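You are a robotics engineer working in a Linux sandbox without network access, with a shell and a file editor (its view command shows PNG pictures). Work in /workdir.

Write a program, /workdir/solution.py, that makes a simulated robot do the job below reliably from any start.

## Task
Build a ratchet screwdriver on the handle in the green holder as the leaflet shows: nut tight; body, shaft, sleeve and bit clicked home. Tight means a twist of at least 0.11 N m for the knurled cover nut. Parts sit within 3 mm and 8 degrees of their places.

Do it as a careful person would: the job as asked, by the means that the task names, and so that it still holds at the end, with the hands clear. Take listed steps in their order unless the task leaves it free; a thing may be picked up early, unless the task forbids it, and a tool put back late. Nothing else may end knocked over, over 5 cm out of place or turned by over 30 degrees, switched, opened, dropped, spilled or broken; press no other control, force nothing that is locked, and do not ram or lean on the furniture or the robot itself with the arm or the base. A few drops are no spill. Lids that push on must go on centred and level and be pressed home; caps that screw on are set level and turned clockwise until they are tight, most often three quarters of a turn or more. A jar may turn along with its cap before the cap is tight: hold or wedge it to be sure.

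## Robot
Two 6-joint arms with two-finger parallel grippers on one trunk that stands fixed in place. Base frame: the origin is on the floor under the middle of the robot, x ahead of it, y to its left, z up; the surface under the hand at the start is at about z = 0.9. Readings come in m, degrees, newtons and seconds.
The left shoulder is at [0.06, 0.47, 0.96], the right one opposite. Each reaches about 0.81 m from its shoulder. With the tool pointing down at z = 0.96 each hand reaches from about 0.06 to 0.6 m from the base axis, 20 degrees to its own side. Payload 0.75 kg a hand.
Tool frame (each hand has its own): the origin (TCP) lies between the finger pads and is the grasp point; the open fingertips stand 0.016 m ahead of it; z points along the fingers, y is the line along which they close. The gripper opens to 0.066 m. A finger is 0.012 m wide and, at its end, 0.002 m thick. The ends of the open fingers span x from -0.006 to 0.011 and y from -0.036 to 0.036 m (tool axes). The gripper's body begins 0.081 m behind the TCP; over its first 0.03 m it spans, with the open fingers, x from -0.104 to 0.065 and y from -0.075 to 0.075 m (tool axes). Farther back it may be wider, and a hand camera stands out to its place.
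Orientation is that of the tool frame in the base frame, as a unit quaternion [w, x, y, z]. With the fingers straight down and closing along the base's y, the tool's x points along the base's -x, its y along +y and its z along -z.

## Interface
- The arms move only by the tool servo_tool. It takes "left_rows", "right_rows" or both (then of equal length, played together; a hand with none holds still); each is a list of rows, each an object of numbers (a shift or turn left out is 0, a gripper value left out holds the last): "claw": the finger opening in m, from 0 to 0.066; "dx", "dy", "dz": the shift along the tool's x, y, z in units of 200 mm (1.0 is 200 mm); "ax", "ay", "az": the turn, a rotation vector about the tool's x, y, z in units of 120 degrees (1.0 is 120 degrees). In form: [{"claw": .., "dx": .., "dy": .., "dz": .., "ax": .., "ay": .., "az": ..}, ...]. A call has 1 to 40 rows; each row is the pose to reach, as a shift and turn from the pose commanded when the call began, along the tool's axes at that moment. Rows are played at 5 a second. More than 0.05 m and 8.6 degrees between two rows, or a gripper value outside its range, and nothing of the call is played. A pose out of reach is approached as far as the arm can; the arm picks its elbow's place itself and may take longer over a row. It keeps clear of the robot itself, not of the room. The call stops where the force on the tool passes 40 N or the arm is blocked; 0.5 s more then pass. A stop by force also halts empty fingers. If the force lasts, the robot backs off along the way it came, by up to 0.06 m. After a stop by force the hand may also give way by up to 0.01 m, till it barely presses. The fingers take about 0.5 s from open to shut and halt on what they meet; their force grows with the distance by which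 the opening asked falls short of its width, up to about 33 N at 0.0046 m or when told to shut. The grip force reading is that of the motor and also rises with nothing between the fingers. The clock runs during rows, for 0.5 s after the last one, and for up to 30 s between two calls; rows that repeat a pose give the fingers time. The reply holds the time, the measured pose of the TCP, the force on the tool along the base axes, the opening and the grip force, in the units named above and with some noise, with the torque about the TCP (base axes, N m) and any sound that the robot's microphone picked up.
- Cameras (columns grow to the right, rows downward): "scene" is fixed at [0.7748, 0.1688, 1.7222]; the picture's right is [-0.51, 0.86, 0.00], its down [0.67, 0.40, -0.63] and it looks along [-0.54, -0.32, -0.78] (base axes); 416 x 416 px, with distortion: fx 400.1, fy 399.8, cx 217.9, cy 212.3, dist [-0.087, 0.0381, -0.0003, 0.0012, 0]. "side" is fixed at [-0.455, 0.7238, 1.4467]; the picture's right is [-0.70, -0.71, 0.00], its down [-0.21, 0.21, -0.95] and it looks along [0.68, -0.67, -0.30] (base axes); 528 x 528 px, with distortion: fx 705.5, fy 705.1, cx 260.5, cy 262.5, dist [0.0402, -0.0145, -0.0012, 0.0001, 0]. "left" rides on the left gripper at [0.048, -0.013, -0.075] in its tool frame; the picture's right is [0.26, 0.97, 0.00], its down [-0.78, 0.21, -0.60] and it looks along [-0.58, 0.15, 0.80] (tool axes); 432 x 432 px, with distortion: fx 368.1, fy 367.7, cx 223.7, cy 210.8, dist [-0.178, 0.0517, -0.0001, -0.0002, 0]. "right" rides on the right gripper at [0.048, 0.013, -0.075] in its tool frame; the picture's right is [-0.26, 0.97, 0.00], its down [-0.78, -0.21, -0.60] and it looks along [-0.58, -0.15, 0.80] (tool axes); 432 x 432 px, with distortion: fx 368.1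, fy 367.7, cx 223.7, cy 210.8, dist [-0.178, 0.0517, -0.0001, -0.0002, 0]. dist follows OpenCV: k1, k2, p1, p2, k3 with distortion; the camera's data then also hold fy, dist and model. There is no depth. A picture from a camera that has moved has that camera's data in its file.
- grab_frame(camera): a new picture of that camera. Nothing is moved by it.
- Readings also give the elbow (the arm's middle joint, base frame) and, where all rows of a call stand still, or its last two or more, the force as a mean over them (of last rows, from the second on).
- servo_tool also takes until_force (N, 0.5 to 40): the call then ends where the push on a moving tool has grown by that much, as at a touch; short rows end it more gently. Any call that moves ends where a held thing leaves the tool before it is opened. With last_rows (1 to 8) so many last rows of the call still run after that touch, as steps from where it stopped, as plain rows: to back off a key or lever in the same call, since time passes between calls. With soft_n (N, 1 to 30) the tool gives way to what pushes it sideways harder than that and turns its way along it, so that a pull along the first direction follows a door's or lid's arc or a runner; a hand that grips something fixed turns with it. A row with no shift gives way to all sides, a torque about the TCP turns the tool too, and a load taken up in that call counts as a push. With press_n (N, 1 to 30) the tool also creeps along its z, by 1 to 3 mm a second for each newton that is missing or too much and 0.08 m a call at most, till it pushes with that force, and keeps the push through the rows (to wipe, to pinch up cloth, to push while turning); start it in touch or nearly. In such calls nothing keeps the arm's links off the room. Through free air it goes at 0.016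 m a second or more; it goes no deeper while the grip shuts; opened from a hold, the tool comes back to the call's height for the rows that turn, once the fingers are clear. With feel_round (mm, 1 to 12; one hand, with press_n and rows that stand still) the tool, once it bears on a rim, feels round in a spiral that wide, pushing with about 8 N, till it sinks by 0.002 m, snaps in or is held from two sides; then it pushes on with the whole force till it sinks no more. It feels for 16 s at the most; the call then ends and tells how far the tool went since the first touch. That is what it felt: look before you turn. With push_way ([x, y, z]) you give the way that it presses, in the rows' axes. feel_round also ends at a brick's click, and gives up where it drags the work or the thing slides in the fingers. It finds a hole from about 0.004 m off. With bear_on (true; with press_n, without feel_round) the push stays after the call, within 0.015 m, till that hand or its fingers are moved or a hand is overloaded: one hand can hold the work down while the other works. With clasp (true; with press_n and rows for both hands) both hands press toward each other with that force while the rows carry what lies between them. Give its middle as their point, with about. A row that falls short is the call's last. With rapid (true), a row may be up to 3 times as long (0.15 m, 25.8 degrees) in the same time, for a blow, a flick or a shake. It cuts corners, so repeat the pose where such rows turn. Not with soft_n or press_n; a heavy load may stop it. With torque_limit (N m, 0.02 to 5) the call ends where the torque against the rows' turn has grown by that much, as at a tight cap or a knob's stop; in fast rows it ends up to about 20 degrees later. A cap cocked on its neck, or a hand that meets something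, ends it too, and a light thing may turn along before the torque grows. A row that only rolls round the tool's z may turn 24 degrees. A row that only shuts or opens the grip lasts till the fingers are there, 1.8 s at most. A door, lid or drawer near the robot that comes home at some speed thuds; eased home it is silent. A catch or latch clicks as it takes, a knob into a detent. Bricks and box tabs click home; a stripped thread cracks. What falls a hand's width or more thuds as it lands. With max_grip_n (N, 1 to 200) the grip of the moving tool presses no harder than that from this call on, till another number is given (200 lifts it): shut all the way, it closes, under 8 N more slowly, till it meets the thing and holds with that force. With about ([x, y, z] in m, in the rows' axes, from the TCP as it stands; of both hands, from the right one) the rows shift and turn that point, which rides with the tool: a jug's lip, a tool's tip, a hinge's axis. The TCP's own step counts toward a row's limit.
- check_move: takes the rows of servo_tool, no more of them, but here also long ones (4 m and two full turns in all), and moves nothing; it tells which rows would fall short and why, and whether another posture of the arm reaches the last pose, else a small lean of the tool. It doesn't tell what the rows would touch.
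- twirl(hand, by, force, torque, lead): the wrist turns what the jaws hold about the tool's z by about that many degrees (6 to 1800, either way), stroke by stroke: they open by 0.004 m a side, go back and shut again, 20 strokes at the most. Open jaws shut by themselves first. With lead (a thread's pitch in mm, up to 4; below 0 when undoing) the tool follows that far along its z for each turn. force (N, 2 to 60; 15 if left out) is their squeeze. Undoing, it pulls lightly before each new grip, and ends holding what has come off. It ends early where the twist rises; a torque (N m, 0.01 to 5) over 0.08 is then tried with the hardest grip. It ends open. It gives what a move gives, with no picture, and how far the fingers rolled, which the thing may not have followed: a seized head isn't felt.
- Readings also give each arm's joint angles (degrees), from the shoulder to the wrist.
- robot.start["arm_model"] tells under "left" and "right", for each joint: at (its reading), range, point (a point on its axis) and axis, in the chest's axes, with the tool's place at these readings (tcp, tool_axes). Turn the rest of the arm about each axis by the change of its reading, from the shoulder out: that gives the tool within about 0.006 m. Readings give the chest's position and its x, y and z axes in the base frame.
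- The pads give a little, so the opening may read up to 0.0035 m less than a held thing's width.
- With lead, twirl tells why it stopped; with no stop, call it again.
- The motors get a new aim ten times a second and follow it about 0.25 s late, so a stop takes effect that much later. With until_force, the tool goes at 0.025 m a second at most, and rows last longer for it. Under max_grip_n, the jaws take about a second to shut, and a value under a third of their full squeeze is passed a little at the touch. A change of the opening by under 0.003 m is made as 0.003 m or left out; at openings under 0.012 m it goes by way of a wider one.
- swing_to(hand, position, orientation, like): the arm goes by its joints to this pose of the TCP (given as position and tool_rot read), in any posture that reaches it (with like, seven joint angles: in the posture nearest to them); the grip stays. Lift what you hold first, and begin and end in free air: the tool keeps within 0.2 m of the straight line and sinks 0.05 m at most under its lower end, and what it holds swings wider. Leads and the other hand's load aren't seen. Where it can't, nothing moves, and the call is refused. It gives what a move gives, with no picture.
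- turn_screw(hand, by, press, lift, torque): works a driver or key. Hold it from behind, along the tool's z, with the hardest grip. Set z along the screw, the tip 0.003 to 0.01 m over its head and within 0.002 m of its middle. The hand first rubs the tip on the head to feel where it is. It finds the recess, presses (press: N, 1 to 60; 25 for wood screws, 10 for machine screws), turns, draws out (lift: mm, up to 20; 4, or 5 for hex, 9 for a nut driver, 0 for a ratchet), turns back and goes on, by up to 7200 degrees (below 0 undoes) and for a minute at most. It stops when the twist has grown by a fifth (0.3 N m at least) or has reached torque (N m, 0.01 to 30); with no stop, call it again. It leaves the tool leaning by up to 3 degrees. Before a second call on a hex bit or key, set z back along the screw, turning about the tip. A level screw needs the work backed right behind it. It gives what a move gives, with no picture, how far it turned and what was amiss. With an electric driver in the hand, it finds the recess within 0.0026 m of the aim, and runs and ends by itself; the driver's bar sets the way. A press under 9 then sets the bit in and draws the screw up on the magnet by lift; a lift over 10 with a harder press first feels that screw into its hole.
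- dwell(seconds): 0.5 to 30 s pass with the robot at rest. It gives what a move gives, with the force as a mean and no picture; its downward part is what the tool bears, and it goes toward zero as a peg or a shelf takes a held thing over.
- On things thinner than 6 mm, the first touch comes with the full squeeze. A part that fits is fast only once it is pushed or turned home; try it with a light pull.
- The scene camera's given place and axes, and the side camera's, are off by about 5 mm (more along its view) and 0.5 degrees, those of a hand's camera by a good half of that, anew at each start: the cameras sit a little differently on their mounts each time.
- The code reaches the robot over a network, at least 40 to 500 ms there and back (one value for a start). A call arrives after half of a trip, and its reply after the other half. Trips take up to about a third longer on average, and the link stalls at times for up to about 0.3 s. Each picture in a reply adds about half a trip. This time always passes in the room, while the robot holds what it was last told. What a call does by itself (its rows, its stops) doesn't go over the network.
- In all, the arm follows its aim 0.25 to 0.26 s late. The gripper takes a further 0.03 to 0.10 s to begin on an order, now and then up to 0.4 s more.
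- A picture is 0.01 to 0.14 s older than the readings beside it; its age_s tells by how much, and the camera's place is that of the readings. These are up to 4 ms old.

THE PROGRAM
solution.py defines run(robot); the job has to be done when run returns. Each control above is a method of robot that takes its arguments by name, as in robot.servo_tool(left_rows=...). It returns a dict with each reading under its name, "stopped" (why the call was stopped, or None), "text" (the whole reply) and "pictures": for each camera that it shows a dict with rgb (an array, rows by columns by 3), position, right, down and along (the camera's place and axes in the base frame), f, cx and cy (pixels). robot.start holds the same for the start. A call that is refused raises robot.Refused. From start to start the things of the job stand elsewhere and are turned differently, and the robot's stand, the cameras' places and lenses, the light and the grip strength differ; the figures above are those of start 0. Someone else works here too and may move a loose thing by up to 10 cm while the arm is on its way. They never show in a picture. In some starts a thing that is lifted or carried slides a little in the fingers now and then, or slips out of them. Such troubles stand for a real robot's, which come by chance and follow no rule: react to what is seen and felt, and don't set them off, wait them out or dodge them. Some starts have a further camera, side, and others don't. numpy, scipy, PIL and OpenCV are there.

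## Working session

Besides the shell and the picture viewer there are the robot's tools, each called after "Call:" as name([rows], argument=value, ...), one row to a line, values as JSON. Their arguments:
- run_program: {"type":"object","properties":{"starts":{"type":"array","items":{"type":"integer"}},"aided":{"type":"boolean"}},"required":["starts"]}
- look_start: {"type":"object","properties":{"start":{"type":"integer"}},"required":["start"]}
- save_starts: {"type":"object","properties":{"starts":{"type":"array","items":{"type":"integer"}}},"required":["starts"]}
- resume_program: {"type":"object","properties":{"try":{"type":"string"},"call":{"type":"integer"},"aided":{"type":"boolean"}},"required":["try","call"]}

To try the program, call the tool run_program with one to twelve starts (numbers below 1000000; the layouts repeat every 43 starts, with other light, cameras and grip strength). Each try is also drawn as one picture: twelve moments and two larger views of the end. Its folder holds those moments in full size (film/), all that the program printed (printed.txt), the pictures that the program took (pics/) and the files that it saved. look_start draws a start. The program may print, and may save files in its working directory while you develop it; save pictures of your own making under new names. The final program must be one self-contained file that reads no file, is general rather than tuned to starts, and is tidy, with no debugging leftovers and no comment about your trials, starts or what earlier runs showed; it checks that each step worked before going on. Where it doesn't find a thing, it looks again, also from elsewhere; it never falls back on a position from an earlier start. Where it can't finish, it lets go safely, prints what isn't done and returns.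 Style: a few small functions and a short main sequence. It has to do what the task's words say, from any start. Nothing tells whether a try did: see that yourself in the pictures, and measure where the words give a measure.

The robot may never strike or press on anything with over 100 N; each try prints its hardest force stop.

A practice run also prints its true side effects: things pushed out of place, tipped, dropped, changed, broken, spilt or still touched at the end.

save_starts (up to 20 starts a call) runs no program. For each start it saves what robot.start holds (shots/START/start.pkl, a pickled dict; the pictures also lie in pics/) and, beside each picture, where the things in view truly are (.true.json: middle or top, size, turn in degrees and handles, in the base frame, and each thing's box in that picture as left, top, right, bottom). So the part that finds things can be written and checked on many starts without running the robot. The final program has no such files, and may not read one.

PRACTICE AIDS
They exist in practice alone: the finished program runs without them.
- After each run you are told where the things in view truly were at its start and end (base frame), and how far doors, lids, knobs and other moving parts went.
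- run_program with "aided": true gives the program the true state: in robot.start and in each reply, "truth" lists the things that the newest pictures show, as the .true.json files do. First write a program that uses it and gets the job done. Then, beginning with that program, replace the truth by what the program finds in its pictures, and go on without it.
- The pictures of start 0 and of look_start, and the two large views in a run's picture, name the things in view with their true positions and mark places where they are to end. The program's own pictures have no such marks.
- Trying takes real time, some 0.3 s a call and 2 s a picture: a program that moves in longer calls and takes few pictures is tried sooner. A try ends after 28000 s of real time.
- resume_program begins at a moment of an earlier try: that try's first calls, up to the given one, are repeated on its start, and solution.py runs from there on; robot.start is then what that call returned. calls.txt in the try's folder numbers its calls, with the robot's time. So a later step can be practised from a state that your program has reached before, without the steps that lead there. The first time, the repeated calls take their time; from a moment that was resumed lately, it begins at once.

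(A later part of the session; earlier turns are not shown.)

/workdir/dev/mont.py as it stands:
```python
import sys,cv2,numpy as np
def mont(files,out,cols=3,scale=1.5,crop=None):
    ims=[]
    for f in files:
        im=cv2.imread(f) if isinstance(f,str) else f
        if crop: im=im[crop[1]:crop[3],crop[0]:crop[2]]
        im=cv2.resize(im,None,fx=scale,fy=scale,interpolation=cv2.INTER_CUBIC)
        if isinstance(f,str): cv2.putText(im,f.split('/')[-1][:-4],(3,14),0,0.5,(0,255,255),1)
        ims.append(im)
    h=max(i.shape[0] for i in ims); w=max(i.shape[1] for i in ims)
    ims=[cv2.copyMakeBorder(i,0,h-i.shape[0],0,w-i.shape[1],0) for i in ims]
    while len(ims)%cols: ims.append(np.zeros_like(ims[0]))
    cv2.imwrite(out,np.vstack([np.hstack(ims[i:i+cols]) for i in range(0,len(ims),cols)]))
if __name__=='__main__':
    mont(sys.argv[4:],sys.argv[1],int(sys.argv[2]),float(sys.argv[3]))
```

```bash
cd /workdir; grep -v -e _hover -e _at -e _over -e _near -e grip -e direct -e 'from stand' -e again -e ' left ' -e _staged -e entered runs/017_start3/log.txt | cut -c1-200; cd runs/017_start3; python ../../dev/mont.py ../../v/a.png 3 0.55 *pawl2_left.jpg $(ls *gear_near.jpg|tail -1) *gear_left.jpg *collar_left.jpg *nut_over.jpg *nut_on.jpg
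```

```text
   look 1 handle [0.4 -3.0 0.1 1.3 2.0 1.3] all 0.77 H [0.0 0.0 0.0 0.0 0.0 0.0] TRUE [0.373, -0.17] y-90 t0 z[0.908, 1.015]
MOVED {'name': 'ratchet body', 'centre': [0.348, -0.001, 0.942], 'size': [0.035, 0.035, 0.044], 'yaw': -18.0, 'tilt': 95, 'foot_top_z': [0.916, 0.968]}
MOVED {'name': 'ratchet body', 'centre': [0.348, -0.001, 0.942], 'size': [0.035, 0.035, 0.044], 'yaw': -18.0, 'tilt': 95, 'foot_top_z': [0.916, 0.968]}
MOVED {'name': 'ratchet body', 'centre': [0.348, -0.001, 0.942], 'size': [0.035, 0.035, 0.044], 'yaw': -18.0, 'tilt': 95, 'foot_top_z': [0.916, 0.968]}
MOVED {'name': 'ratchet body', 'centre': [0.348, -0.001, 0.942], 'size': [0.035, 0.035, 0.044], 'yaw': -18.0, 'tilt': 95, 'foot_top_z': [0.916, 0.968]}
MOVED {'name': 'ratchet body', 'centre': [0.348, -0.001, 0.942], 'size': [0.035, 0.035, 0.044], 'yaw': -18.0, 'tilt': 95, 'foot_top_z': [0.916, 0.968]}
MOVED {'name': 'ratchet body', 'centre': [0.348, -0.001, 0.942], 'size': [0.035, 0.035, 0.044], 'yaw': -18.0, 'tilt': 95, 'foot_top_z': [0.916, 0.968]}
MOVED {'name': 'ratchet body', 'centre': [0.348, -0.001, 0.942], 'size': [0.035, 0.035, 0.044], 'yaw': -18.0, 'tilt': 95, 'foot_top_z': [0.916, 0.968]}
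MOVED {'name': 'ratchet body', 'centre': [0.348, -0.001, 0.942], 'size': [0.035, 0.035, 0.044], 'yaw': -18.0, 'tilt': 95, 'foot_top_z': [0.916, 0.968]}
MOVED {'name': 'ratchet body', 'centre': [0.348, -0.001, 0.942], 'size': [0.035, 0.035, 0.044], 'yaw': -18.0, 'tilt': 95, 'foot_top_z': [0.916, 0.968]}
MOVED {'name': 'ratchet body', 'centre': [0.348, -0.001, 0.942], 'size': [0.035, 0.035, 0.044], 'yaw': -18.0, 'tilt': 95, 'foot_top_z': [0.916, 0.968]}
MOVED {'name': 'ratchet body', 'centre': [0.348, -0.001, 0.942], 'size': [0.035, 0.035, 0.044], 'yaw': -18.0, 'tilt': 95, 'foot_top_z': [0.916, 0.968]}
MOVED {'name': 'ratchet body', 'centre': [0.348, -0.001, 0.942], 'size': [0.035, 0.035, 0.044], 'yaw': -18.0, 'tilt': 95, 'foot_top_z': [0.916, 0.968]}
MOVED {'name': 'ratchet body', 'centre': [0.348, -0.001, 0.942], 'size': [0.035, 0.035, 0.044], 'yaw': -18.0, 'tilt': 95, 'foot_top_z': [0.916, 0.968]}
MOVED {'name': 'ratchet body', 'centre': [0.348, -0.001, 0.942], 'size': [0.035, 0.035, 0.044], 'yaw': -18.0, 'tilt': 95, 'foot_top_z': [0.916, 0.968]}
MOVED {'name': 'ratchet body', 'centre': [0.348, -0.001, 0.942], 'size': [0.035, 0.035, 0.044], 'yaw': -18.0, 'tilt': 95, 'foot_top_z': [0.916, 0.968]}
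MOVED {'name': 'ratchet body', 'centre': [0.348, -0.001, 0.942], 'size': [0.035, 0.035, 0.044], 'yaw': -18.0, 'tilt': 95, 'foot_top_z': [0.916, 0.968]}
MOVED {'name': 'ratchet body', 'centre': [0.348, -0.001, 0.942], 'size': [0.035, 0.035, 0.044], 'yaw': -18.0, 'tilt': 95, 'foot_top_z': [0.916, 0.968]}
MOVED {'name': 'ratchet body', 'centre': [0.348, -0.001, 0.942], 'size': [0.035, 0.035, 0.044], 'yaw': -18.0, 'tilt': 95, 'foot_top_z': [0.916, 0.968]}
MOVED {'name': 'ratchet body', 'centre': [0.348, -0.001, 0.942], 'size': [0.035, 0.035, 0.044], 'yaw': -18.0, 'tilt': 95, 'foot_top_z': [0.916, 0.968]}
MOVED {'name': 'ratchet body', 'centre': [0.348, -0.001, 0.942], 'size': [0.035, 0.035, 0.044], 'yaw': -18.0, 'tilt': 95, 'foot_top_z': [0.916, 0.968]}
MOVED {'name': 'ratchet body', 'centre': [0.348, -0.001, 0.942], 'size': [0.035, 0.035, 0.044], 'yaw': -18.0, 'tilt': 95, 'foot_top_z': [0.916, 0.968]}
MOVED {'name': 'ratchet body', 'centre': [0.348, -0.001, 0.942], 'size': [0.035, 0.035, 0.044], 'yaw': -18.0, 'tilt': 95, 'foot_top_z': [0.916, 0.968]}
MOVED {'name': 'ratchet body', 'centre': [0.348, -0.001, 0.942], 'size': [0.035, 0.035, 0.044], 'yaw': -18.0, 'tilt': 95, 'foot_top_z': [0.916, 0.968]}
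MOVED {'name': 'ratchet body', 'centre': [0.348, -0.001, 0.942], 'size': [0.035, 0.035, 0.044], 'yaw': -18.0, 'tilt': 95, 'foot_top_z': [0.916, 0.968]}
MOVED {'name': 'ratchet body', 'centre': [0.348, -0.001, 0.942], 'size': [0.035, 0.035, 0.044], 'yaw': -18.0, 'tilt': 95, 'foot_top_z': [0.916, 0.968]}
MOVED {'name': 'ratchet body', 'centre': [0.348, -0.001, 0.942], 'size': [0.035, 0.035, 0.044], 'yaw': -18.0, 'tilt': 95, 'foot_top_z': [0.916, 0.968]}
MOVED {'name': 'ratchet body', 'centre': [0.348, -0.001, 0.942], 'size': [0.035, 0.035, 0.044], 'yaw': -18.0, 'tilt': 95, 'foot_top_z': [0.916, 0.968]}
MOVED {'name': 'ratchet body', 'centre': [0.348, -0.001, 0.942], 'size': [0.035, 0.035, 0.044], 'yaw': -18.0, 'tilt': 95, 'foot_top_z': [0.916, 0.968]}
MOVED {'name': 'ratchet body', 'centre': [0.348, -0.001, 0.942], 'size': [0.035, 0.035, 0.044], 'yaw': -18.0, 'tilt': 95, 'foot_top_z': [0.916, 0.968]}
MOVED {'name': 'ratchet body', 'centre': [0.348, -0.001, 0.942], 'size': [0.035, 0.035, 0.044], 'yaw': -18.0, 'tilt': 95, 'foot_top_z': [0.916, 0.968]}
MOVED {'name': 'ratchet body', 'centre': [0.348, -0.001, 0.942], 'size': [0.035, 0.035, 0.044], 'yaw': -18.0, 'tilt': 95, 'foot_top_z': [0.916, 0.968]}
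MOVED {'name': 'ratchet body', 'centre': [0.348, -0.001, 0.942], 'size': [0.035, 0.035, 0.044], 'yaw': -18.0, 'tilt': 95, 'foot_top_z': [0.916, 0.968]}
MOVED {'name': 'ratchet body', 'centre': [0.348, -0.001, 0.942], 'size': [0.035, 0.035, 0.044], 'yaw': -18.0, 'tilt': 95, 'foot_top_z': [0.916, 0.968]}
MOVED {'name': 'ratchet body', 'centre': [0.348, -0.001, 0.942], 'size': [0.035, 0.035, 0.044], 'yaw': -18.0, 'tilt': 95, 'foot_top_z': [0.916, 0.968]}
MOVED {'name': 'ratchet body', 'centre': [0.348, -0.001, 0.942], 'size': [0.035, 0.035, 0.044], 'yaw': -18.0, 'tilt': 95, 'foot_top_z': [0.916, 0.968]}
MOVED {'name': 'ratchet body', 'centre': [0.348, -0.001, 0.942], 'size': [0.035, 0.035, 0.044], 'yaw': -18.0, 'tilt': 95, 'foot_top_z': [0.916, 0.968]}
MOVED {'name': 'ratchet body', 'centre': [0.348, -0.001, 0.942], 'size': [0.035, 0.035, 0.044], 'yaw': -18.0, 'tilt': 95, 'foot_top_z': [0.916, 0.968]}
MOVED {'name': 'ratchet body', 'centre': [0.348, -0.001, 0.942], 'size': [0.035, 0.035, 0.044], 'yaw': -18.0, 'tilt': 95, 'foot_top_z': [0.916, 0.968]}
MOVED {'name': 'ratchet body', 'centre': [0.348, -0.001, 0.942], 'size': [0.035, 0.035, 0.044], 'yaw': -18.0, 'tilt': 95, 'foot_top_z': [0.916, 0.968]}
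MOVED {'name': 'ratchet body', 'centre': [0.348, -0.001, 0.942], 'size': [0.035, 0.035, 0.044], 'yaw': -18.0, 'tilt': 95, 'foot_top_z': [0.916, 0.968]}
MOVED {'name': 'ratchet body', 'centre': [0.348, -0.001, 0.942], 'size': [0.035, 0.035, 0.044], 'yaw': -18.0, 'tilt': 95, 'foot_top_z': [0.916, 0.968]}
MOVED {'name': 'ratchet body', 'centre': [0.348, -0.001, 0.942], 'size': [0.035, 0.035, 0.044], 'yaw': -18.0, 'tilt': 95, 'foot_top_z': [0.916, 0.968]}
MOVED {'name': 'ratchet body', 'centre': [0.348, -0.001, 0.942], 'size': [0.035, 0.035, 0.044], 'yaw': -18.0, 'tilt': 95, 'foot_top_z': [0.916, 0.968]}
MOVED {'name': 'ratchet body', 'centre': [0.348, -0.001, 0.942], 'size': [0.035, 0.035, 0.044], 'yaw': -18.0, 'tilt': 95, 'foot_top_z': [0.916, 0.968]}
MOVED {'name': 'ratchet body', 'centre': [0.348, -0.001, 0.942], 'size': [0.035, 0.035, 0.044], 'yaw': -18.0, 'tilt': 95, 'foot_top_z': [0.916, 0.968]}
MOVED {'name': 'ratchet body', 'centre': [0.348, -0.001, 0.942], 'size': [0.035, 0.035, 0.044], 'yaw': -18.0, 'tilt': 95, 'foot_top_z': [0.916, 0.968]}
MOVED {'name': 'ratchet body', 'centre': [0.348, -0.001, 0.942], 'size': [0.035, 0.035, 0.044], 'yaw': -18.0, 'tilt': 95, 'foot_top_z': [0.916, 0.968]}
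MOVED {'name': 'ratchet body', 'centre': [0.348, -0.001, 0.942], 'size': [0.035, 0.035, 0.044], 'yaw': -18.0, 'tilt': 95, 'foot_top_z': [0.916, 0.968]}
MOVED {'name': 'ratchet body', 'centre': [0.348, -0.001, 0.942], 'size': [0.035, 0.035, 0.044], 'yaw': -18.0, 'tilt': 95, 'foot_top_z': [0.916, 0.968]}
MOVED {'name': 'ratchet body', 'centre': [0.348, -0.001, 0.942], 'size': [0.035, 0.035, 0.044], 'yaw': -18.0, 'tilt': 95, 'foot_top_z': [0.916, 0.968]}
MOVED {'name': 'ratchet body', 'centre': [0.348, -0.001, 0.942], 'size': [0.035, 0.035, 0.044], 'yaw': -18.0, 'tilt': 95, 'foot_top_z': [0.916, 0.968]}
MOVED {'name': 'ratchet body', 'centre': [0.348, -0.001, 0.942], 'size': [0.035, 0.035, 0.044], 'yaw': -18.0, 'tilt': 95, 'foot_top_z': [0.916, 0.968]}
MOVED {'name': 'ratchet body', 'centre': [0.348, -0.001, 0.942], 'size': [0.035, 0.035, 0.044], 'yaw': -18.0, 'tilt': 95, 'foot_top_z': [0.916, 0.968]}
MOVED {'name': 'ratchet body', 'centre': [0.348, -0.001, 0.942], 'size': [0.035, 0.035, 0.044], 'yaw': -18.0, 'tilt': 95, 'foot_top_z': [0.916, 0.968]}
MOVED {'name': 'ratchet body', 'centre': [0.348, -0.001, 0.942], 'size': [0.035, 0.035, 0.044], 'yaw': -18.0, 'tilt': 95, 'foot_top_z': [0.916, 0.968]}
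MOVED {'name': 'ratchet body', 'centre': [0.348, -0.001, 0.942], 'size': [0.035, 0.035, 0.044], 'yaw': -18.0, 'tilt': 95, 'foot_top_z': [0.916, 0.968]}
MOVED {'name': 'ratchet body', 'centre': [0.348, -0.001, 0.942], 'size': [0.035, 0.035, 0.044], 'yaw': -18.0, 'tilt': 95, 'foot_top_z': [0.916, 0.968]}
MOVED {'name': 'ratchet body', 'centre': [0.348, -0.001, 0.942], 'size': [0.035, 0.035, 0.044], 'yaw': -18.0, 'tilt': 95, 'foot_top_z': [0.916, 0.968]}
MOVED {'name': 'ratchet body', 'centre': [0.348, -0.001, 0.942], 'size': [0.035, 0.035, 0.044], 'yaw': -18.0, 'tilt': 95, 'foot_top_z': [0.916, 0.968]}
MOVED {'name': 'ratchet body', 'centre': [0.348, -0.001, 0.942], 'size': [0.035, 0.035, 0.044], 'yaw': -18.0, 'tilt': 95, 'foot_top_z': [0.916, 0.968]}
MOVED {'name': 'ratchet body', 'centre': [0.348, -0.001, 0.942], 'size': [0.035, 0.035, 0.044], 'yaw': -18.0, 'tilt': 95, 'foot_top_z': [0.916, 0.968]}
MOVED {'name': 'ratchet body', 'centre': [0.348, -0.001, 0.942], 'size': [0.035, 0.035, 0.044], 'yaw': -18.0, 'tilt': 95, 'foot_top_z': [0.916, 0.968]}
MOVED {'name': 'ratchet body', 'centre': [0.348, -0.001, 0.942], 'size': [0.035, 0.035, 0.044], 'yaw': -18.0, 'tilt': 95, 'foot_top_z': [0.916, 0.968]}
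MOVED {'name': 'ratchet body', 'centre': [0.348, -0.001, 0.942], 'size': [0.035, 0.035, 0.044], 'yaw': -18.0, 'tilt': 95, 'foot_top_z': [0.916, 0.968]}
MOVED {'name': 'ratchet body', 'centre': [0.348, -0.001, 0.942], 'size': [0.035, 0.035, 0.044], 'yaw': -18.0, 'tilt': 95, 'foot_top_z': [0.916, 0.968]}
MOVED {'name': 'ratchet body', 'centre': [0.348, -0.001, 0.942], 'size': [0.035, 0.035, 0.044], 'yaw': -18.0, 'tilt': 95, 'foot_top_z': [0.916, 0.968]}
MOVED {'name': 'ratchet body', 'centre': [0.348, -0.001, 0.942], 'size': [0.035, 0.035, 0.044], 'yaw': -18.0, 'tilt': 95, 'foot_top_z': [0.916, 0.968]}
MOVED {'name': 'ratchet body', 'centre': [0.348, -0.001, 0.942], 'size': [0.035, 0.035, 0.044], 'yaw': -18.0, 'tilt': 95, 'foot_top_z': [0.916, 0.968]}
MOVED {'name': 'ratchet body', 'centre': [0.348, -0.001, 0.942], 'size': [0.035, 0.035, 0.044], 'yaw': -18.0, 'tilt': 95, 'foot_top_z': [0.916, 0.968]}
MOVED {'name': 'ratchet body', 'centre': [0.348, -0.001, 0.942], 'size': [0.035, 0.035, 0.044], 'yaw': -18.0, 'tilt': 95, 'foot_top_z': [0.916, 0.968]}
MOVED {'name': 'ratchet body', 'centre': [0.348, -0.001, 0.942], 'size': [0.035, 0.035, 0.044], 'yaw': -18.0, 'tilt': 95, 'foot_top_z': [0.916, 0.968]}
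MOVED {'name': 'ratchet body', 'centre': [0.348, -0.001, 0.942], 'size': [0.035, 0.035, 0.044], 'yaw': -18.0, 'tilt': 95, 'foot_top_z': [0.916, 0.968]}
MOVED {'name': 'ratchet body', 'centre': [0.348, -0.001, 0.942], 'size': [0.035, 0.035, 0.044], 'yaw': -18.0, 'tilt': 95, 'foot_top_z': [0.916, 0.968]}
MOVED {'name': 'ratchet body', 'centre': [0.348, -0.001, 0.942], 'size': [0.035, 0.035, 0.044], 'yaw': -18.0, 'tilt': 95, 'foot_top_z': [0.916, 0.968]}
MOVED {'name': 'ratchet body', 'centre': [0.348, -0.001, 0.942], 'size': [0.035, 0.035, 0.044], 'yaw': -18.0, 'tilt': 95, 'foot_top_z': [0.916, 0.968]}
MOVED {'name': 'ratchet body', 'centre': [0.348, -0.001, 0.942], 'size': [0.035, 0.035, 0.044], 'yaw': -18.0, 'tilt': 95, 'foot_top_z': [0.916, 0.968]}
MOVED {'name': 'ratchet body', 'centre': [0.348, -0.001, 0.942], 'size': [0.035, 0.035, 0.044], 'yaw': -18.0, 'tilt': 95, 'foot_top_z': [0.916, 0.968]}
MOVED {'name': 'ratchet body', 'centre': [0.348, -0.001, 0.942], 'size': [0.035, 0.035, 0.044], 'yaw': -18.0, 'tilt': 95, 'foot_top_z': [0.916, 0.968]}
MOVED {'name': 'ratchet body', 'centre': [0.348, -0.001, 0.942], 'size': [0.035, 0.035, 0.044], 'yaw': -18.0, 'tilt': 95, 'foot_top_z': [0.916, 0.968]}
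MOVED {'name': 'ratchet body', 'centre': [0.348, -0.001, 0.942], 'size': [0.035, 0.035, 0.044], 'yaw': -18.0, 'tilt': 95, 'foot_top_z': [0.916, 0.968]}
MOVED {'name': 'ratchet body', 'centre': [0.348, -0.001, 0.942], 'size': [0.035, 0.035, 0.044], 'yaw': -18.0, 'tilt': 95, 'foot_top_z': [0.916, 0.968]}
MOVED {'name': 'ratchet body', 'centre': [0.348, -0.001, 0.942], 'size': [0.035, 0.035, 0.044], 'yaw': -18.0, 'tilt': 95, 'foot_top_z': [0.916, 0.968]}
MOVED {'name': 'ratchet body', 'centre': [0.348, -0.001, 0.942], 'size': [0.035, 0.035, 0.044], 'yaw': -18.0, 'tilt': 95, 'foot_top_z': [0.916, 0.968]}
MOVED {'name': 'ratchet body', 'centre': [0.348, -0.001, 0.942], 'size': [0.035, 0.035, 0.044], 'yaw': -18.0, 'tilt': 95, 'foot_top_z': [0.916, 0.968]}
MOVED {'name': 'ratchet body', 'centre': [0.348, -0.001, 0.942], 'size': [0.035, 0.035, 0.044], 'yaw': -18.0, 'tilt': 95, 'foot_top_z': [0.916, 0.968]}
MOVED {'name': 'ratchet body', 'centre': [0.348, -0.001, 0.942], 'size': [0.035, 0.035, 0.044], 'yaw': -18.0, 'tilt': 95, 'foot_top_z': [0.916, 0.968]}
MOVED {'name': 'ratchet body', 'centre': [0.348, -0.001, 0.942], 'size': [0.035, 0.035, 0.044], 'yaw': -18.0, 'tilt': 95, 'foot_top_z': [0.916, 0.968]}
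MOVED {'name': 'ratchet body', 'centre': [0.348, -0.001, 0.942], 'size': [0.035, 0.035, 0.044], 'yaw': -18.0, 'tilt': 95, 'foot_top_z': [0.916, 0.968]}
MOVED {'name': 'ratchet body', 'centre': [0.348, -0.001, 0.942], 'size': [0.035, 0.035, 0.044], 'yaw': -18.0, 'tilt': 95, 'foot_top_z': [0.916, 0.968]}
MOVED {'name': 'ratchet body', 'centre': [0.348, -0.001, 0.942], 'size': [0.035, 0.035, 0.044], 'yaw': -18.0, 'tilt': 95, 'foot_top_z': [0.916, 0.968]}
MOVED {'name': 'ratchet body', 'centre': [0.348, -0.001, 0.942], 'size': [0.035, 0.035, 0.044], 'yaw': -18.0, 'tilt': 95, 'foot_top_z': [0.916, 0.968]}
MOVED {'name': 'ratchet body', 'centre': [0.348, -0.001, 0.942], 'size': [0.035, 0.035, 0.044], 'yaw': -18.0, 'tilt': 95, 'foot_top_z': [0.916, 0.968]}
MOVED {'name': 'ratchet body', 'centre': [0.348, -0.001, 0.942], 'size': [0.035, 0.035, 0.044], 'yaw': -18.0, 'tilt': 95, 'foot_top_z': [0.916, 0.968]}
MOVED {'name': 'ratchet body', 'centre': [0.348, -0.001, 0.942], 'size': [0.035, 0.035, 0.044], 'yaw': -18.0, 'tilt': 95, 'foot_top_z': [0.916, 0.968]}
MOVED {'name': 'ratchet body', 'centre': [0.348, -0.001, 0.942], 'size': [0.035, 0.035, 0.044], 'yaw': -18.0, 'tilt': 95, 'foot_top_z': [0.916, 0.968]}
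MOVED {'name': 'ratchet body', 'centre': [0.348, -0.001, 0.942], 'size': [0.035, 0.035, 0.044], 'yaw': -18.0, 'tilt': 95, 'foot_top_z': [0.916, 0.968]}
< truncated lines 98-886 >
...re': [0.348, -0.001, 0.942], 'size': [0.035, 0.035, 0.044], 'yaw': -18.0, 'tilt': 95, 'foot_top_z': [0.916, 0.968]}
MOVED {'name': 'ratchet body', 'centre': [0.348, -0.001, 0.942], 'size': [0.035, 0.035, 0.044], 'yaw': -18.0, 'tilt': 95, 'foot_top_z': [0.916, 0.968]}
MOVED {'name': 'ratchet body', 'centre': [0.348, -0.001, 0.942], 'size': [0.035, 0.035, 0.044], 'yaw': -18.0, 'tilt': 95, 'foot_top_z': [0.916, 0.968]}
MOVED {'name': 'ratchet body', 'centre': [0.348, -0.001, 0.942], 'size': [0.035, 0.035, 0.044], 'yaw': -18.0, 'tilt': 95, 'foot_top_z': [0.916, 0.968]}
MOVED {'name': 'ratchet body', 'centre': [0.348, -0.001, 0.942], 'size': [0.035, 0.035, 0.044], 'yaw': -18.0, 'tilt': 95, 'foot_top_z': [0.916, 0.968]}
MOVED {'name': 'ratchet body', 'centre': [0.348, -0.001, 0.942], 'size': [0.035, 0.035, 0.044], 'yaw': -18.0, 'tilt': 95, 'foot_top_z': [0.916, 0.968]}
MOVED {'name': 'ratchet body', 'centre': [0.348, -0.001, 0.942], 'size': [0.035, 0.035, 0.044], 'yaw': -18.0, 'tilt': 95, 'foot_top_z': [0.916, 0.968]}
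MOVED {'name': 'ratchet body', 'centre': [0.348, -0.001, 0.942], 'size': [0.035, 0.035, 0.044], 'yaw': -18.0, 'tilt': 95, 'foot_top_z': [0.916, 0.968]}
MOVED {'name': 'ratchet body', 'centre': [0.348, -0.001, 0.942], 'size': [0.035, 0.035, 0.044], 'yaw': -18.0, 'tilt': 95, 'foot_top_z': [0.916, 0.968]}
MOVED {'name': 'ratchet body', 'centre': [0.348, -0.001, 0.942], 'size': [0.035, 0.035, 0.044], 'yaw': -18.0, 'tilt': 95, 'foot_top_z': [0.916, 0.968]}
MOVED {'name': 'ratchet body', 'centre': [0.348, -0.001, 0.942], 'size': [0.035, 0.035, 0.044], 'yaw': -18.0, 'tilt': 95, 'foot_top_z': [0.916, 0.968]}
MOVED {'name': 'ratchet body', 'centre': [0.348, -0.001, 0.942], 'size': [0.035, 0.035, 0.044], 'yaw': -18.0, 'tilt': 95, 'foot_top_z': [0.916, 0.968]}
MOVED {'name': 'ratchet body', 'centre': [0.348, -0.001, 0.942], 'size': [0.035, 0.035, 0.044], 'yaw': -18.0, 'tilt': 95, 'foot_top_z': [0.916, 0.968]}
MOVED {'name': 'ratchet body', 'centre': [0.348, -0.001, 0.942], 'size': [0.035, 0.035, 0.044], 'yaw': -18.0, 'tilt': 95, 'foot_top_z': [0.916, 0.968]}
MOVED {'name': 'ratchet body', 'centre': [0.348, -0.001, 0.942], 'size': [0.035, 0.035, 0.044], 'yaw': -18.0, 'tilt': 95, 'foot_top_z': [0.916, 0.968]}
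MOVED {'name': 'ratchet body', 'centre': [0.348, -0.001, 0.942], 'size': [0.035, 0.035, 0.044], 'yaw': -18.0, 'tilt': 95, 'foot_top_z': [0.916, 0.968]}
MOVED {'name': 'ratchet body', 'centre': [0.348, -0.001, 0.942], 'size': [0.035, 0.035, 0.044], 'yaw': -18.0, 'tilt': 95, 'foot_top_z': [0.916, 0.968]}
MOVED {'name': 'ratchet body', 'centre': [0.348, -0.001, 0.942], 'size': [0.035, 0.035, 0.044], 'yaw': -18.0, 'tilt': 95, 'foot_top_z': [0.916, 0.968]}
MOVED {'name': 'ratchet body', 'centre': [0.348, -0.001, 0.942], 'size': [0.035, 0.035, 0.044], 'yaw': -18.0, 'tilt': 95, 'foot_top_z': [0.916, 0.968]}
MOVED {'name': 'ratchet body', 'centre': [0.348, -0.001, 0.942], 'size': [0.035, 0.035, 0.044], 'yaw': -18.0, 'tilt': 95, 'foot_top_z': [0.916, 0.968]}
MOVED {'name': 'ratchet body', 'centre': [0.348, -0.001, 0.942], 'size': [0.035, 0.035, 0.044], 'yaw': -18.0, 'tilt': 95, 'foot_top_z': [0.916, 0.968]}
MOVED {'name': 'ratchet body', 'centre': [0.348, -0.001, 0.942], 'size': [0.035, 0.035, 0.044], 'yaw': -18.0, 'tilt': 95, 'foot_top_z': [0.916, 0.968]}
MOVED {'name': 'ratchet body', 'centre': [0.348, -0.001, 0.942], 'size': [0.035, 0.035, 0.044], 'yaw': -18.0, 'tilt': 95, 'foot_top_z': [0.916, 0.968]}
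MOVED {'name': 'ratchet body', 'centre': [0.348, -0.001, 0.942], 'size': [0.035, 0.035, 0.044], 'yaw': -18.0, 'tilt': 95, 'foot_top_z': [0.916, 0.968]}
MOVED {'name': 'ratchet body', 'centre': [0.348, -0.001, 0.942], 'size': [0.035, 0.035, 0.044], 'yaw': -18.0, 'tilt': 95, 'foot_top_z': [0.916, 0.968]}
MOVED {'name': 'ratchet body', 'centre': [0.348, -0.001, 0.942], 'size': [0.035, 0.035, 0.044], 'yaw': -18.0, 'tilt': 95, 'foot_top_z': [0.916, 0.968]}
MOVED {'name': 'ratchet body', 'centre': [0.348, -0.001, 0.942], 'size': [0.035, 0.035, 0.044], 'yaw': -18.0, 'tilt': 95, 'foot_top_z': [0.916, 0.968]}
MOVED {'name': 'ratchet body', 'centre': [0.348, -0.001, 0.942], 'size': [0.035, 0.035, 0.044], 'yaw': -18.0, 'tilt': 95, 'foot_top_z': [0.916, 0.968]}
MOVED {'name': 'ratchet body', 'centre': [0.348, -0.001, 0.942], 'size': [0.035, 0.035, 0.044], 'yaw': -18.0, 'tilt': 95, 'foot_top_z': [0.916, 0.968]}
MOVED {'name': 'ratchet body', 'centre': [0.348, -0.001, 0.942], 'size': [0.035, 0.035, 0.044], 'yaw': -18.0, 'tilt': 95, 'foot_top_z': [0.916, 0.968]}
MOVED {'name': 'ratchet body', 'centre': [0.348, -0.001, 0.942], 'size': [0.035, 0.035, 0.044], 'yaw': -18.0, 'tilt': 95, 'foot_top_z': [0.916, 0.968]}
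MOVED {'name': 'ratchet body', 'centre': [0.348, -0.001, 0.942], 'size': [0.035, 0.035, 0.044], 'yaw': -18.0, 'tilt': 95, 'foot_top_z': [0.916, 0.968]}
MOVED {'name': 'ratchet body', 'centre': [0.348, -0.001, 0.942], 'size': [0.035, 0.035, 0.044], 'yaw': -18.0, 'tilt': 95, 'foot_top_z': [0.916, 0.968]}
MOVED {'name': 'ratchet body', 'centre': [0.348, -0.001, 0.942], 'size': [0.035, 0.035, 0.044], 'yaw': -18.0, 'tilt': 95, 'foot_top_z': [0.916, 0.968]}
MOVED {'name': 'ratchet body', 'centre': [0.348, -0.001, 0.942], 'size': [0.035, 0.035, 0.044], 'yaw': -18.0, 'tilt': 95, 'foot_top_z': [0.916, 0.968]}
MOVED {'name': 'ratchet body', 'centre': [0.348, -0.001, 0.942], 'size': [0.035, 0.035, 0.044], 'yaw': -18.0, 'tilt': 95, 'foot_top_z': [0.916, 0.968]}
MOVED {'name': 'ratchet body', 'centre': [0.348, -0.001, 0.942], 'size': [0.035, 0.035, 0.044], 'yaw': -18.0, 'tilt': 95, 'foot_top_z': [0.916, 0.968]}
MOVED {'name': 'ratchet body', 'centre': [0.348, -0.001, 0.942], 'size': [0.035, 0.035, 0.044], 'yaw': -18.0, 'tilt': 95, 'foot_top_z': [0.916, 0.968]}
MOVED {'name': 'ratchet body', 'centre': [0.348, -0.001, 0.942], 'size': [0.035, 0.035, 0.044], 'yaw': -18.0, 'tilt': 95, 'foot_top_z': [0.916, 0.968]}
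MOVED {'name': 'ratchet body', 'centre': [0.348, -0.001, 0.942], 'size': [0.035, 0.035, 0.044], 'yaw': -18.0, 'tilt': 95, 'foot_top_z': [0.916, 0.968]}
MOVED {'name': 'ratchet body', 'centre': [0.348, -0.001, 0.942], 'size': [0.035, 0.035, 0.044], 'yaw': -18.0, 'tilt': 95, 'foot_top_z': [0.916, 0.968]}
MOVED {'name': 'ratchet body', 'centre': [0.348, -0.001, 0.942], 'size': [0.035, 0.035, 0.044], 'yaw': -18.0, 'tilt': 95, 'foot_top_z': [0.916, 0.968]}
MOVED {'name': 'ratchet body', 'centre': [0.348, -0.001, 0.942], 'size': [0.035, 0.035, 0.044], 'yaw': -18.0, 'tilt': 95, 'foot_top_z': [0.916, 0.968]}
MOVED {'name': 'ratchet body', 'centre': [0.348, -0.001, 0.942], 'size': [0.035, 0.035, 0.044], 'yaw': -18.0, 'tilt': 95, 'foot_top_z': [0.916, 0.968]}
MOVED {'name': 'ratchet body', 'centre': [0.348, -0.001, 0.942], 'size': [0.035, 0.035, 0.044], 'yaw': -18.0, 'tilt': 95, 'foot_top_z': [0.916, 0.968]}
MOVED {'name': 'ratchet body', 'centre': [0.348, -0.001, 0.942], 'size': [0.035, 0.035, 0.044], 'yaw': -18.0, 'tilt': 95, 'foot_top_z': [0.916, 0.968]}
MOVED {'name': 'ratchet body', 'centre': [0.348, -0.001, 0.942], 'size': [0.035, 0.035, 0.044], 'yaw': -18.0, 'tilt': 95, 'foot_top_z': [0.916, 0.968]}
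MOVED {'name': 'ratchet body', 'centre': [0.348, -0.001, 0.942], 'size': [0.035, 0.035, 0.044], 'yaw': -18.0, 'tilt': 95, 'foot_top_z': [0.916, 0.968]}
MOVED {'name': 'ratchet body', 'centre': [0.348, -0.001, 0.942], 'size': [0.035, 0.035, 0.044], 'yaw': -18.0, 'tilt': 95, 'foot_top_z': [0.916, 0.968]}
MOVED {'name': 'ratchet body', 'centre': [0.348, -0.001, 0.942], 'size': [0.035, 0.035, 0.044], 'yaw': -18.0, 'tilt': 95, 'foot_top_z': [0.916, 0.968]}
MOVED {'name': 'ratchet body', 'centre': [0.348, -0.001, 0.942], 'size': [0.035, 0.035, 0.044], 'yaw': -18.0, 'tilt': 95, 'foot_top_z': [0.916, 0.968]}
MOVED {'name': 'ratchet body', 'centre': [0.348, -0.001, 0.942], 'size': [0.035, 0.035, 0.044], 'yaw': -18.0, 'tilt': 95, 'foot_top_z': [0.916, 0.968]}
MOVED {'name': 'ratchet body', 'centre': [0.348, -0.001, 0.942], 'size': [0.035, 0.035, 0.044], 'yaw': -18.0, 'tilt': 95, 'foot_top_z': [0.916, 0.968]}
MOVED {'name': 'ratchet body', 'centre': [0.348, -0.001, 0.942], 'size': [0.035, 0.035, 0.044], 'yaw': -18.0, 'tilt': 95, 'foot_top_z': [0.916, 0.968]}
MOVED {'name': 'ratchet body', 'centre': [0.348, -0.001, 0.942], 'size': [0.035, 0.035, 0.044], 'yaw': -18.0, 'tilt': 95, 'foot_top_z': [0.916, 0.968]}
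MOVED {'name': 'ratchet body', 'centre': [0.348, -0.001, 0.942], 'size': [0.035, 0.035, 0.044], 'yaw': -18.0, 'tilt': 95, 'foot_top_z': [0.916, 0.968]}
MOVED {'name': 'ratchet body', 'centre': [0.348, -0.001, 0.942], 'size': [0.035, 0.035, 0.044], 'yaw': -18.0, 'tilt': 95, 'foot_top_z': [0.916, 0.968]}
MOVED {'name': 'ratchet body', 'centre': [0.348, -0.001, 0.942], 'size': [0.035, 0.035, 0.044], 'yaw': -18.0, 'tilt': 95, 'foot_top_z': [0.916, 0.968]}
MOVED {'name': 'ratchet body', 'centre': [0.348, -0.001, 0.942], 'size': [0.035, 0.035, 0.044], 'yaw': -18.0, 'tilt': 95, 'foot_top_z': [0.916, 0.968]}
MOVED {'name': 'ratchet body', 'centre': [0.348, -0.001, 0.942], 'size': [0.035, 0.035, 0.044], 'yaw': -18.0, 'tilt': 95, 'foot_top_z': [0.916, 0.968]}
MOVED {'name': 'ratchet body', 'centre': [0.348, -0.001, 0.942], 'size': [0.035, 0.035, 0.044], 'yaw': -18.0, 'tilt': 95, 'foot_top_z': [0.916, 0.968]}
MOVED {'name': 'ratchet body', 'centre': [0.348, -0.001, 0.942], 'size': [0.035, 0.035, 0.044], 'yaw': -18.0, 'tilt': 95, 'foot_top_z': [0.916, 0.968]}
MOVED {'name': 'ratchet body', 'centre': [0.348, -0.001, 0.942], 'size': [0.035, 0.035, 0.044], 'yaw': -18.0, 'tilt': 95, 'foot_top_z': [0.916, 0.968]}
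MOVED {'name': 'ratchet body', 'centre': [0.348, -0.001, 0.942], 'size': [0.035, 0.035, 0.044], 'yaw': -18.0, 'tilt': 95, 'foot_top_z': [0.916, 0.968]}
MOVED {'name': 'ratchet body', 'centre': [0.348, -0.001, 0.942], 'size': [0.035, 0.035, 0.044], 'yaw': -18.0, 'tilt': 95, 'foot_top_z': [0.916, 0.968]}
MOVED {'name': 'ratchet body', 'centre': [0.348, -0.001, 0.942], 'size': [0.035, 0.035, 0.044], 'yaw': -18.0, 'tilt': 95, 'foot_top_z': [0.916, 0.968]}
MOVED {'name': 'ratchet body', 'centre': [0.348, -0.001, 0.942], 'size': [0.035, 0.035, 0.044], 'yaw': -18.0, 'tilt': 95, 'foot_top_z': [0.916, 0.968]}
MOVED {'name': 'ratchet body', 'centre': [0.348, -0.001, 0.942], 'size': [0.035, 0.035, 0.044], 'yaw': -18.0, 'tilt': 95, 'foot_top_z': [0.916, 0.968]}
MOVED {'name': 'ratchet body', 'centre': [0.348, -0.001, 0.942], 'size': [0.035, 0.035, 0.044], 'yaw': -18.0, 'tilt': 95, 'foot_top_z': [0.916, 0.968]}
MOVED {'name': 'ratchet body', 'centre': [0.348, -0.001, 0.942], 'size': [0.035, 0.035, 0.044], 'yaw': -18.0, 'tilt': 95, 'foot_top_z': [0.916, 0.968]}
MOVED {'name': 'ratchet body', 'centre': [0.348, -0.001, 0.942], 'size': [0.035, 0.035, 0.044], 'yaw': -18.0, 'tilt': 95, 'foot_top_z': [0.916, 0.968]}
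MOVED {'name': 'ratchet body', 'centre': [0.348, -0.001, 0.942], 'size': [0.035, 0.035, 0.044], 'yaw': -18.0, 'tilt': 95, 'foot_top_z': [0.916, 0.968]}
MOVED {'name': 'ratchet body', 'centre': [0.348, -0.001, 0.942], 'size': [0.035, 0.035, 0.044], 'yaw': -18.0, 'tilt': 95, 'foot_top_z': [0.916, 0.968]}
MOVED {'name': 'ratchet body', 'centre': [0.348, -0.001, 0.942], 'size': [0.035, 0.035, 0.044], 'yaw': -18.0, 'tilt': 95, 'foot_top_z': [0.916, 0.968]}
MOVED {'name': 'ratchet body', 'centre': [0.348, -0.001, 0.942], 'size': [0.035, 0.035, 0.044], 'yaw': -18.0, 'tilt': 95, 'foot_top_z': [0.916, 0.968]}
MOVED {'name': 'ratchet body', 'centre': [0.348, -0.001, 0.942], 'size': [0.035, 0.035, 0.044], 'yaw': -18.0, 'tilt': 95, 'foot_top_z': [0.916, 0.968]}
MOVED {'name': 'ratchet body', 'centre': [0.348, -0.001, 0.942], 'size': [0.035, 0.035, 0.044], 'yaw': -18.0, 'tilt': 95, 'foot_top_z': [0.916, 0.968]}
MOVED {'name': 'ratchet body', 'centre': [0.348, -0.001, 0.942], 'size': [0.035, 0.035, 0.044], 'yaw': -18.0, 'tilt': 95, 'foot_top_z': [0.916, 0.968]}
MOVED {'name': 'ratchet body', 'centre': [0.348, -0.001, 0.942], 'size': [0.035, 0.035, 0.044], 'yaw': -18.0, 'tilt': 95, 'foot_top_z': [0.916, 0.968]}
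MOVED {'name': 'ratchet body', 'centre': [0.348, -0.001, 0.942], 'size': [0.035, 0.035, 0.044], 'yaw': -18.0, 'tilt': 95, 'foot_top_z': [0.916, 0.968]}
MOVED {'name': 'ratchet body', 'centre': [0.348, -0.001, 0.942], 'size': [0.035, 0.035, 0.044], 'yaw': -18.0, 'tilt': 95, 'foot_top_z': [0.916, 0.968]}
MOVED {'name': 'ratchet body', 'centre': [0.348, -0.001, 0.942], 'size': [0.035, 0.035, 0.044], 'yaw': -18.0, 'tilt': 95, 'foot_top_z': [0.916, 0.968]}
MOVED {'name': 'ratchet body', 'centre': [0.348, -0.001, 0.942], 'size': [0.035, 0.035, 0.044], 'yaw': -18.0, 'tilt': 95, 'foot_top_z': [0.916, 0.968]}
MOVED {'name': 'ratchet body', 'centre': [0.348, -0.001, 0.942], 'size': [0.035, 0.035, 0.044], 'yaw': -18.0, 'tilt': 95, 'foot_top_z': [0.916, 0.968]}
MOVED {'name': 'ratchet body', 'centre': [0.348, -0.001, 0.942], 'size': [0.035, 0.035, 0.044], 'yaw': -18.0, 'tilt': 95, 'foot_top_z': [0.916, 0.968]}
MOVED {'name': 'ratchet body', 'centre': [0.348, -0.001, 0.942], 'size': [0.035, 0.035, 0.044], 'yaw': -18.0, 'tilt': 95, 'foot_top_z': [0.916, 0.968]}
MOVED {'name': 'ratchet body', 'centre': [0.348, -0.001, 0.942], 'size': [0.035, 0.035, 0.044], 'yaw': -18.0, 'tilt': 95, 'foot_top_z': [0.916, 0.968]}
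MOVED {'name': 'ratchet body', 'centre': [0.348, -0.001, 0.942], 'size': [0.035, 0.035, 0.044], 'yaw': -18.0, 'tilt': 95, 'foot_top_z': [0.916, 0.968]}
MOVED {'name': 'ratchet body', 'centre': [0.348, -0.001, 0.942], 'size': [0.035, 0.035, 0.044], 'yaw': -18.0, 'tilt': 95, 'foot_top_z': [0.916, 0.968]}
MOVED {'name': 'ratchet body', 'centre': [0.348, -0.001, 0.942], 'size': [0.035, 0.035, 0.044], 'yaw': -18.0, 'tilt': 95, 'foot_top_z': [0.916, 0.968]}
MOVED {'name': 'ratchet body', 'centre': [0.348, -0.001, 0.942], 'size': [0.035, 0.035, 0.044], 'yaw': -18.0, 'tilt': 95, 'foot_top_z': [0.916, 0.968]}
MOVED {'name': 'ratchet body', 'centre': [0.348, -0.001, 0.942], 'size': [0.035, 0.035, 0.044], 'yaw': -18.0, 'tilt': 95, 'foot_top_z': [0.916, 0.968]}
MOVED {'name': 'ratchet body', 'centre': [0.348, -0.001, 0.942], 'size': [0.035, 0.035, 0.044], 'yaw': -18.0, 'tilt': 95, 'foot_top_z': [0.916, 0.968]}
MOVED {'name': 'ratchet body', 'centre': [0.348, -0.001, 0.942], 'size': [0.035, 0.035, 0.044], 'yaw': -18.0, 'tilt': 95, 'foot_top_z': [0.916, 0.968]}
MOVED {'name': 'ratchet body', 'centre': [0.348, -0.001, 0.942], 'size': [0.035, 0.035, 0.044], 'yaw': -18.0, 'tilt': 95, 'foot_top_z': [0.916, 0.968]}
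MOVED {'name': 'ratchet body', 'centre': [0.348, -0.001, 0.942], 'size': [0.035, 0.035, 0.044], 'yaw': -18.0, 'tilt': 95, 'foot_top_z': [0.916, 0.968]}ls: cannot access '*gear_near.jpg': No such file or directory
[ WARN:0@0.010] global loadsave.cpp:275 findDecoder imread_('*pawl2_left.jpg'): can't open/read file: check file path/integrity
Traceback (most recent call last):
  File "/workdir/runs/017_start3/../../dev/mont.py", line 15, in <module>
    mont(sys.argv[4:],sys.argv[1],int(sys.argv[2]),float(sys.argv[3]))
    ~~~~^^^^^^^^^^^^^^^^^^^^^^^^^^^^^^^^^^^^^^^^^^^^^^^^^^^^^^^^^^^^^^
  File "/workdir/runs/017_start3/../../dev/mont.py", line 7, in mont
    im=cv2.resize(im,None,fx=scale,fy=scale,interpolation=cv2.INTER_CUBIC)
cv2.error: OpenCV(4.12.0) /io/opencv/modules/imgproc/src/resize.cpp:4208: error: (-215:Assertion failed) !ssize.empty() in function 'resize'
```

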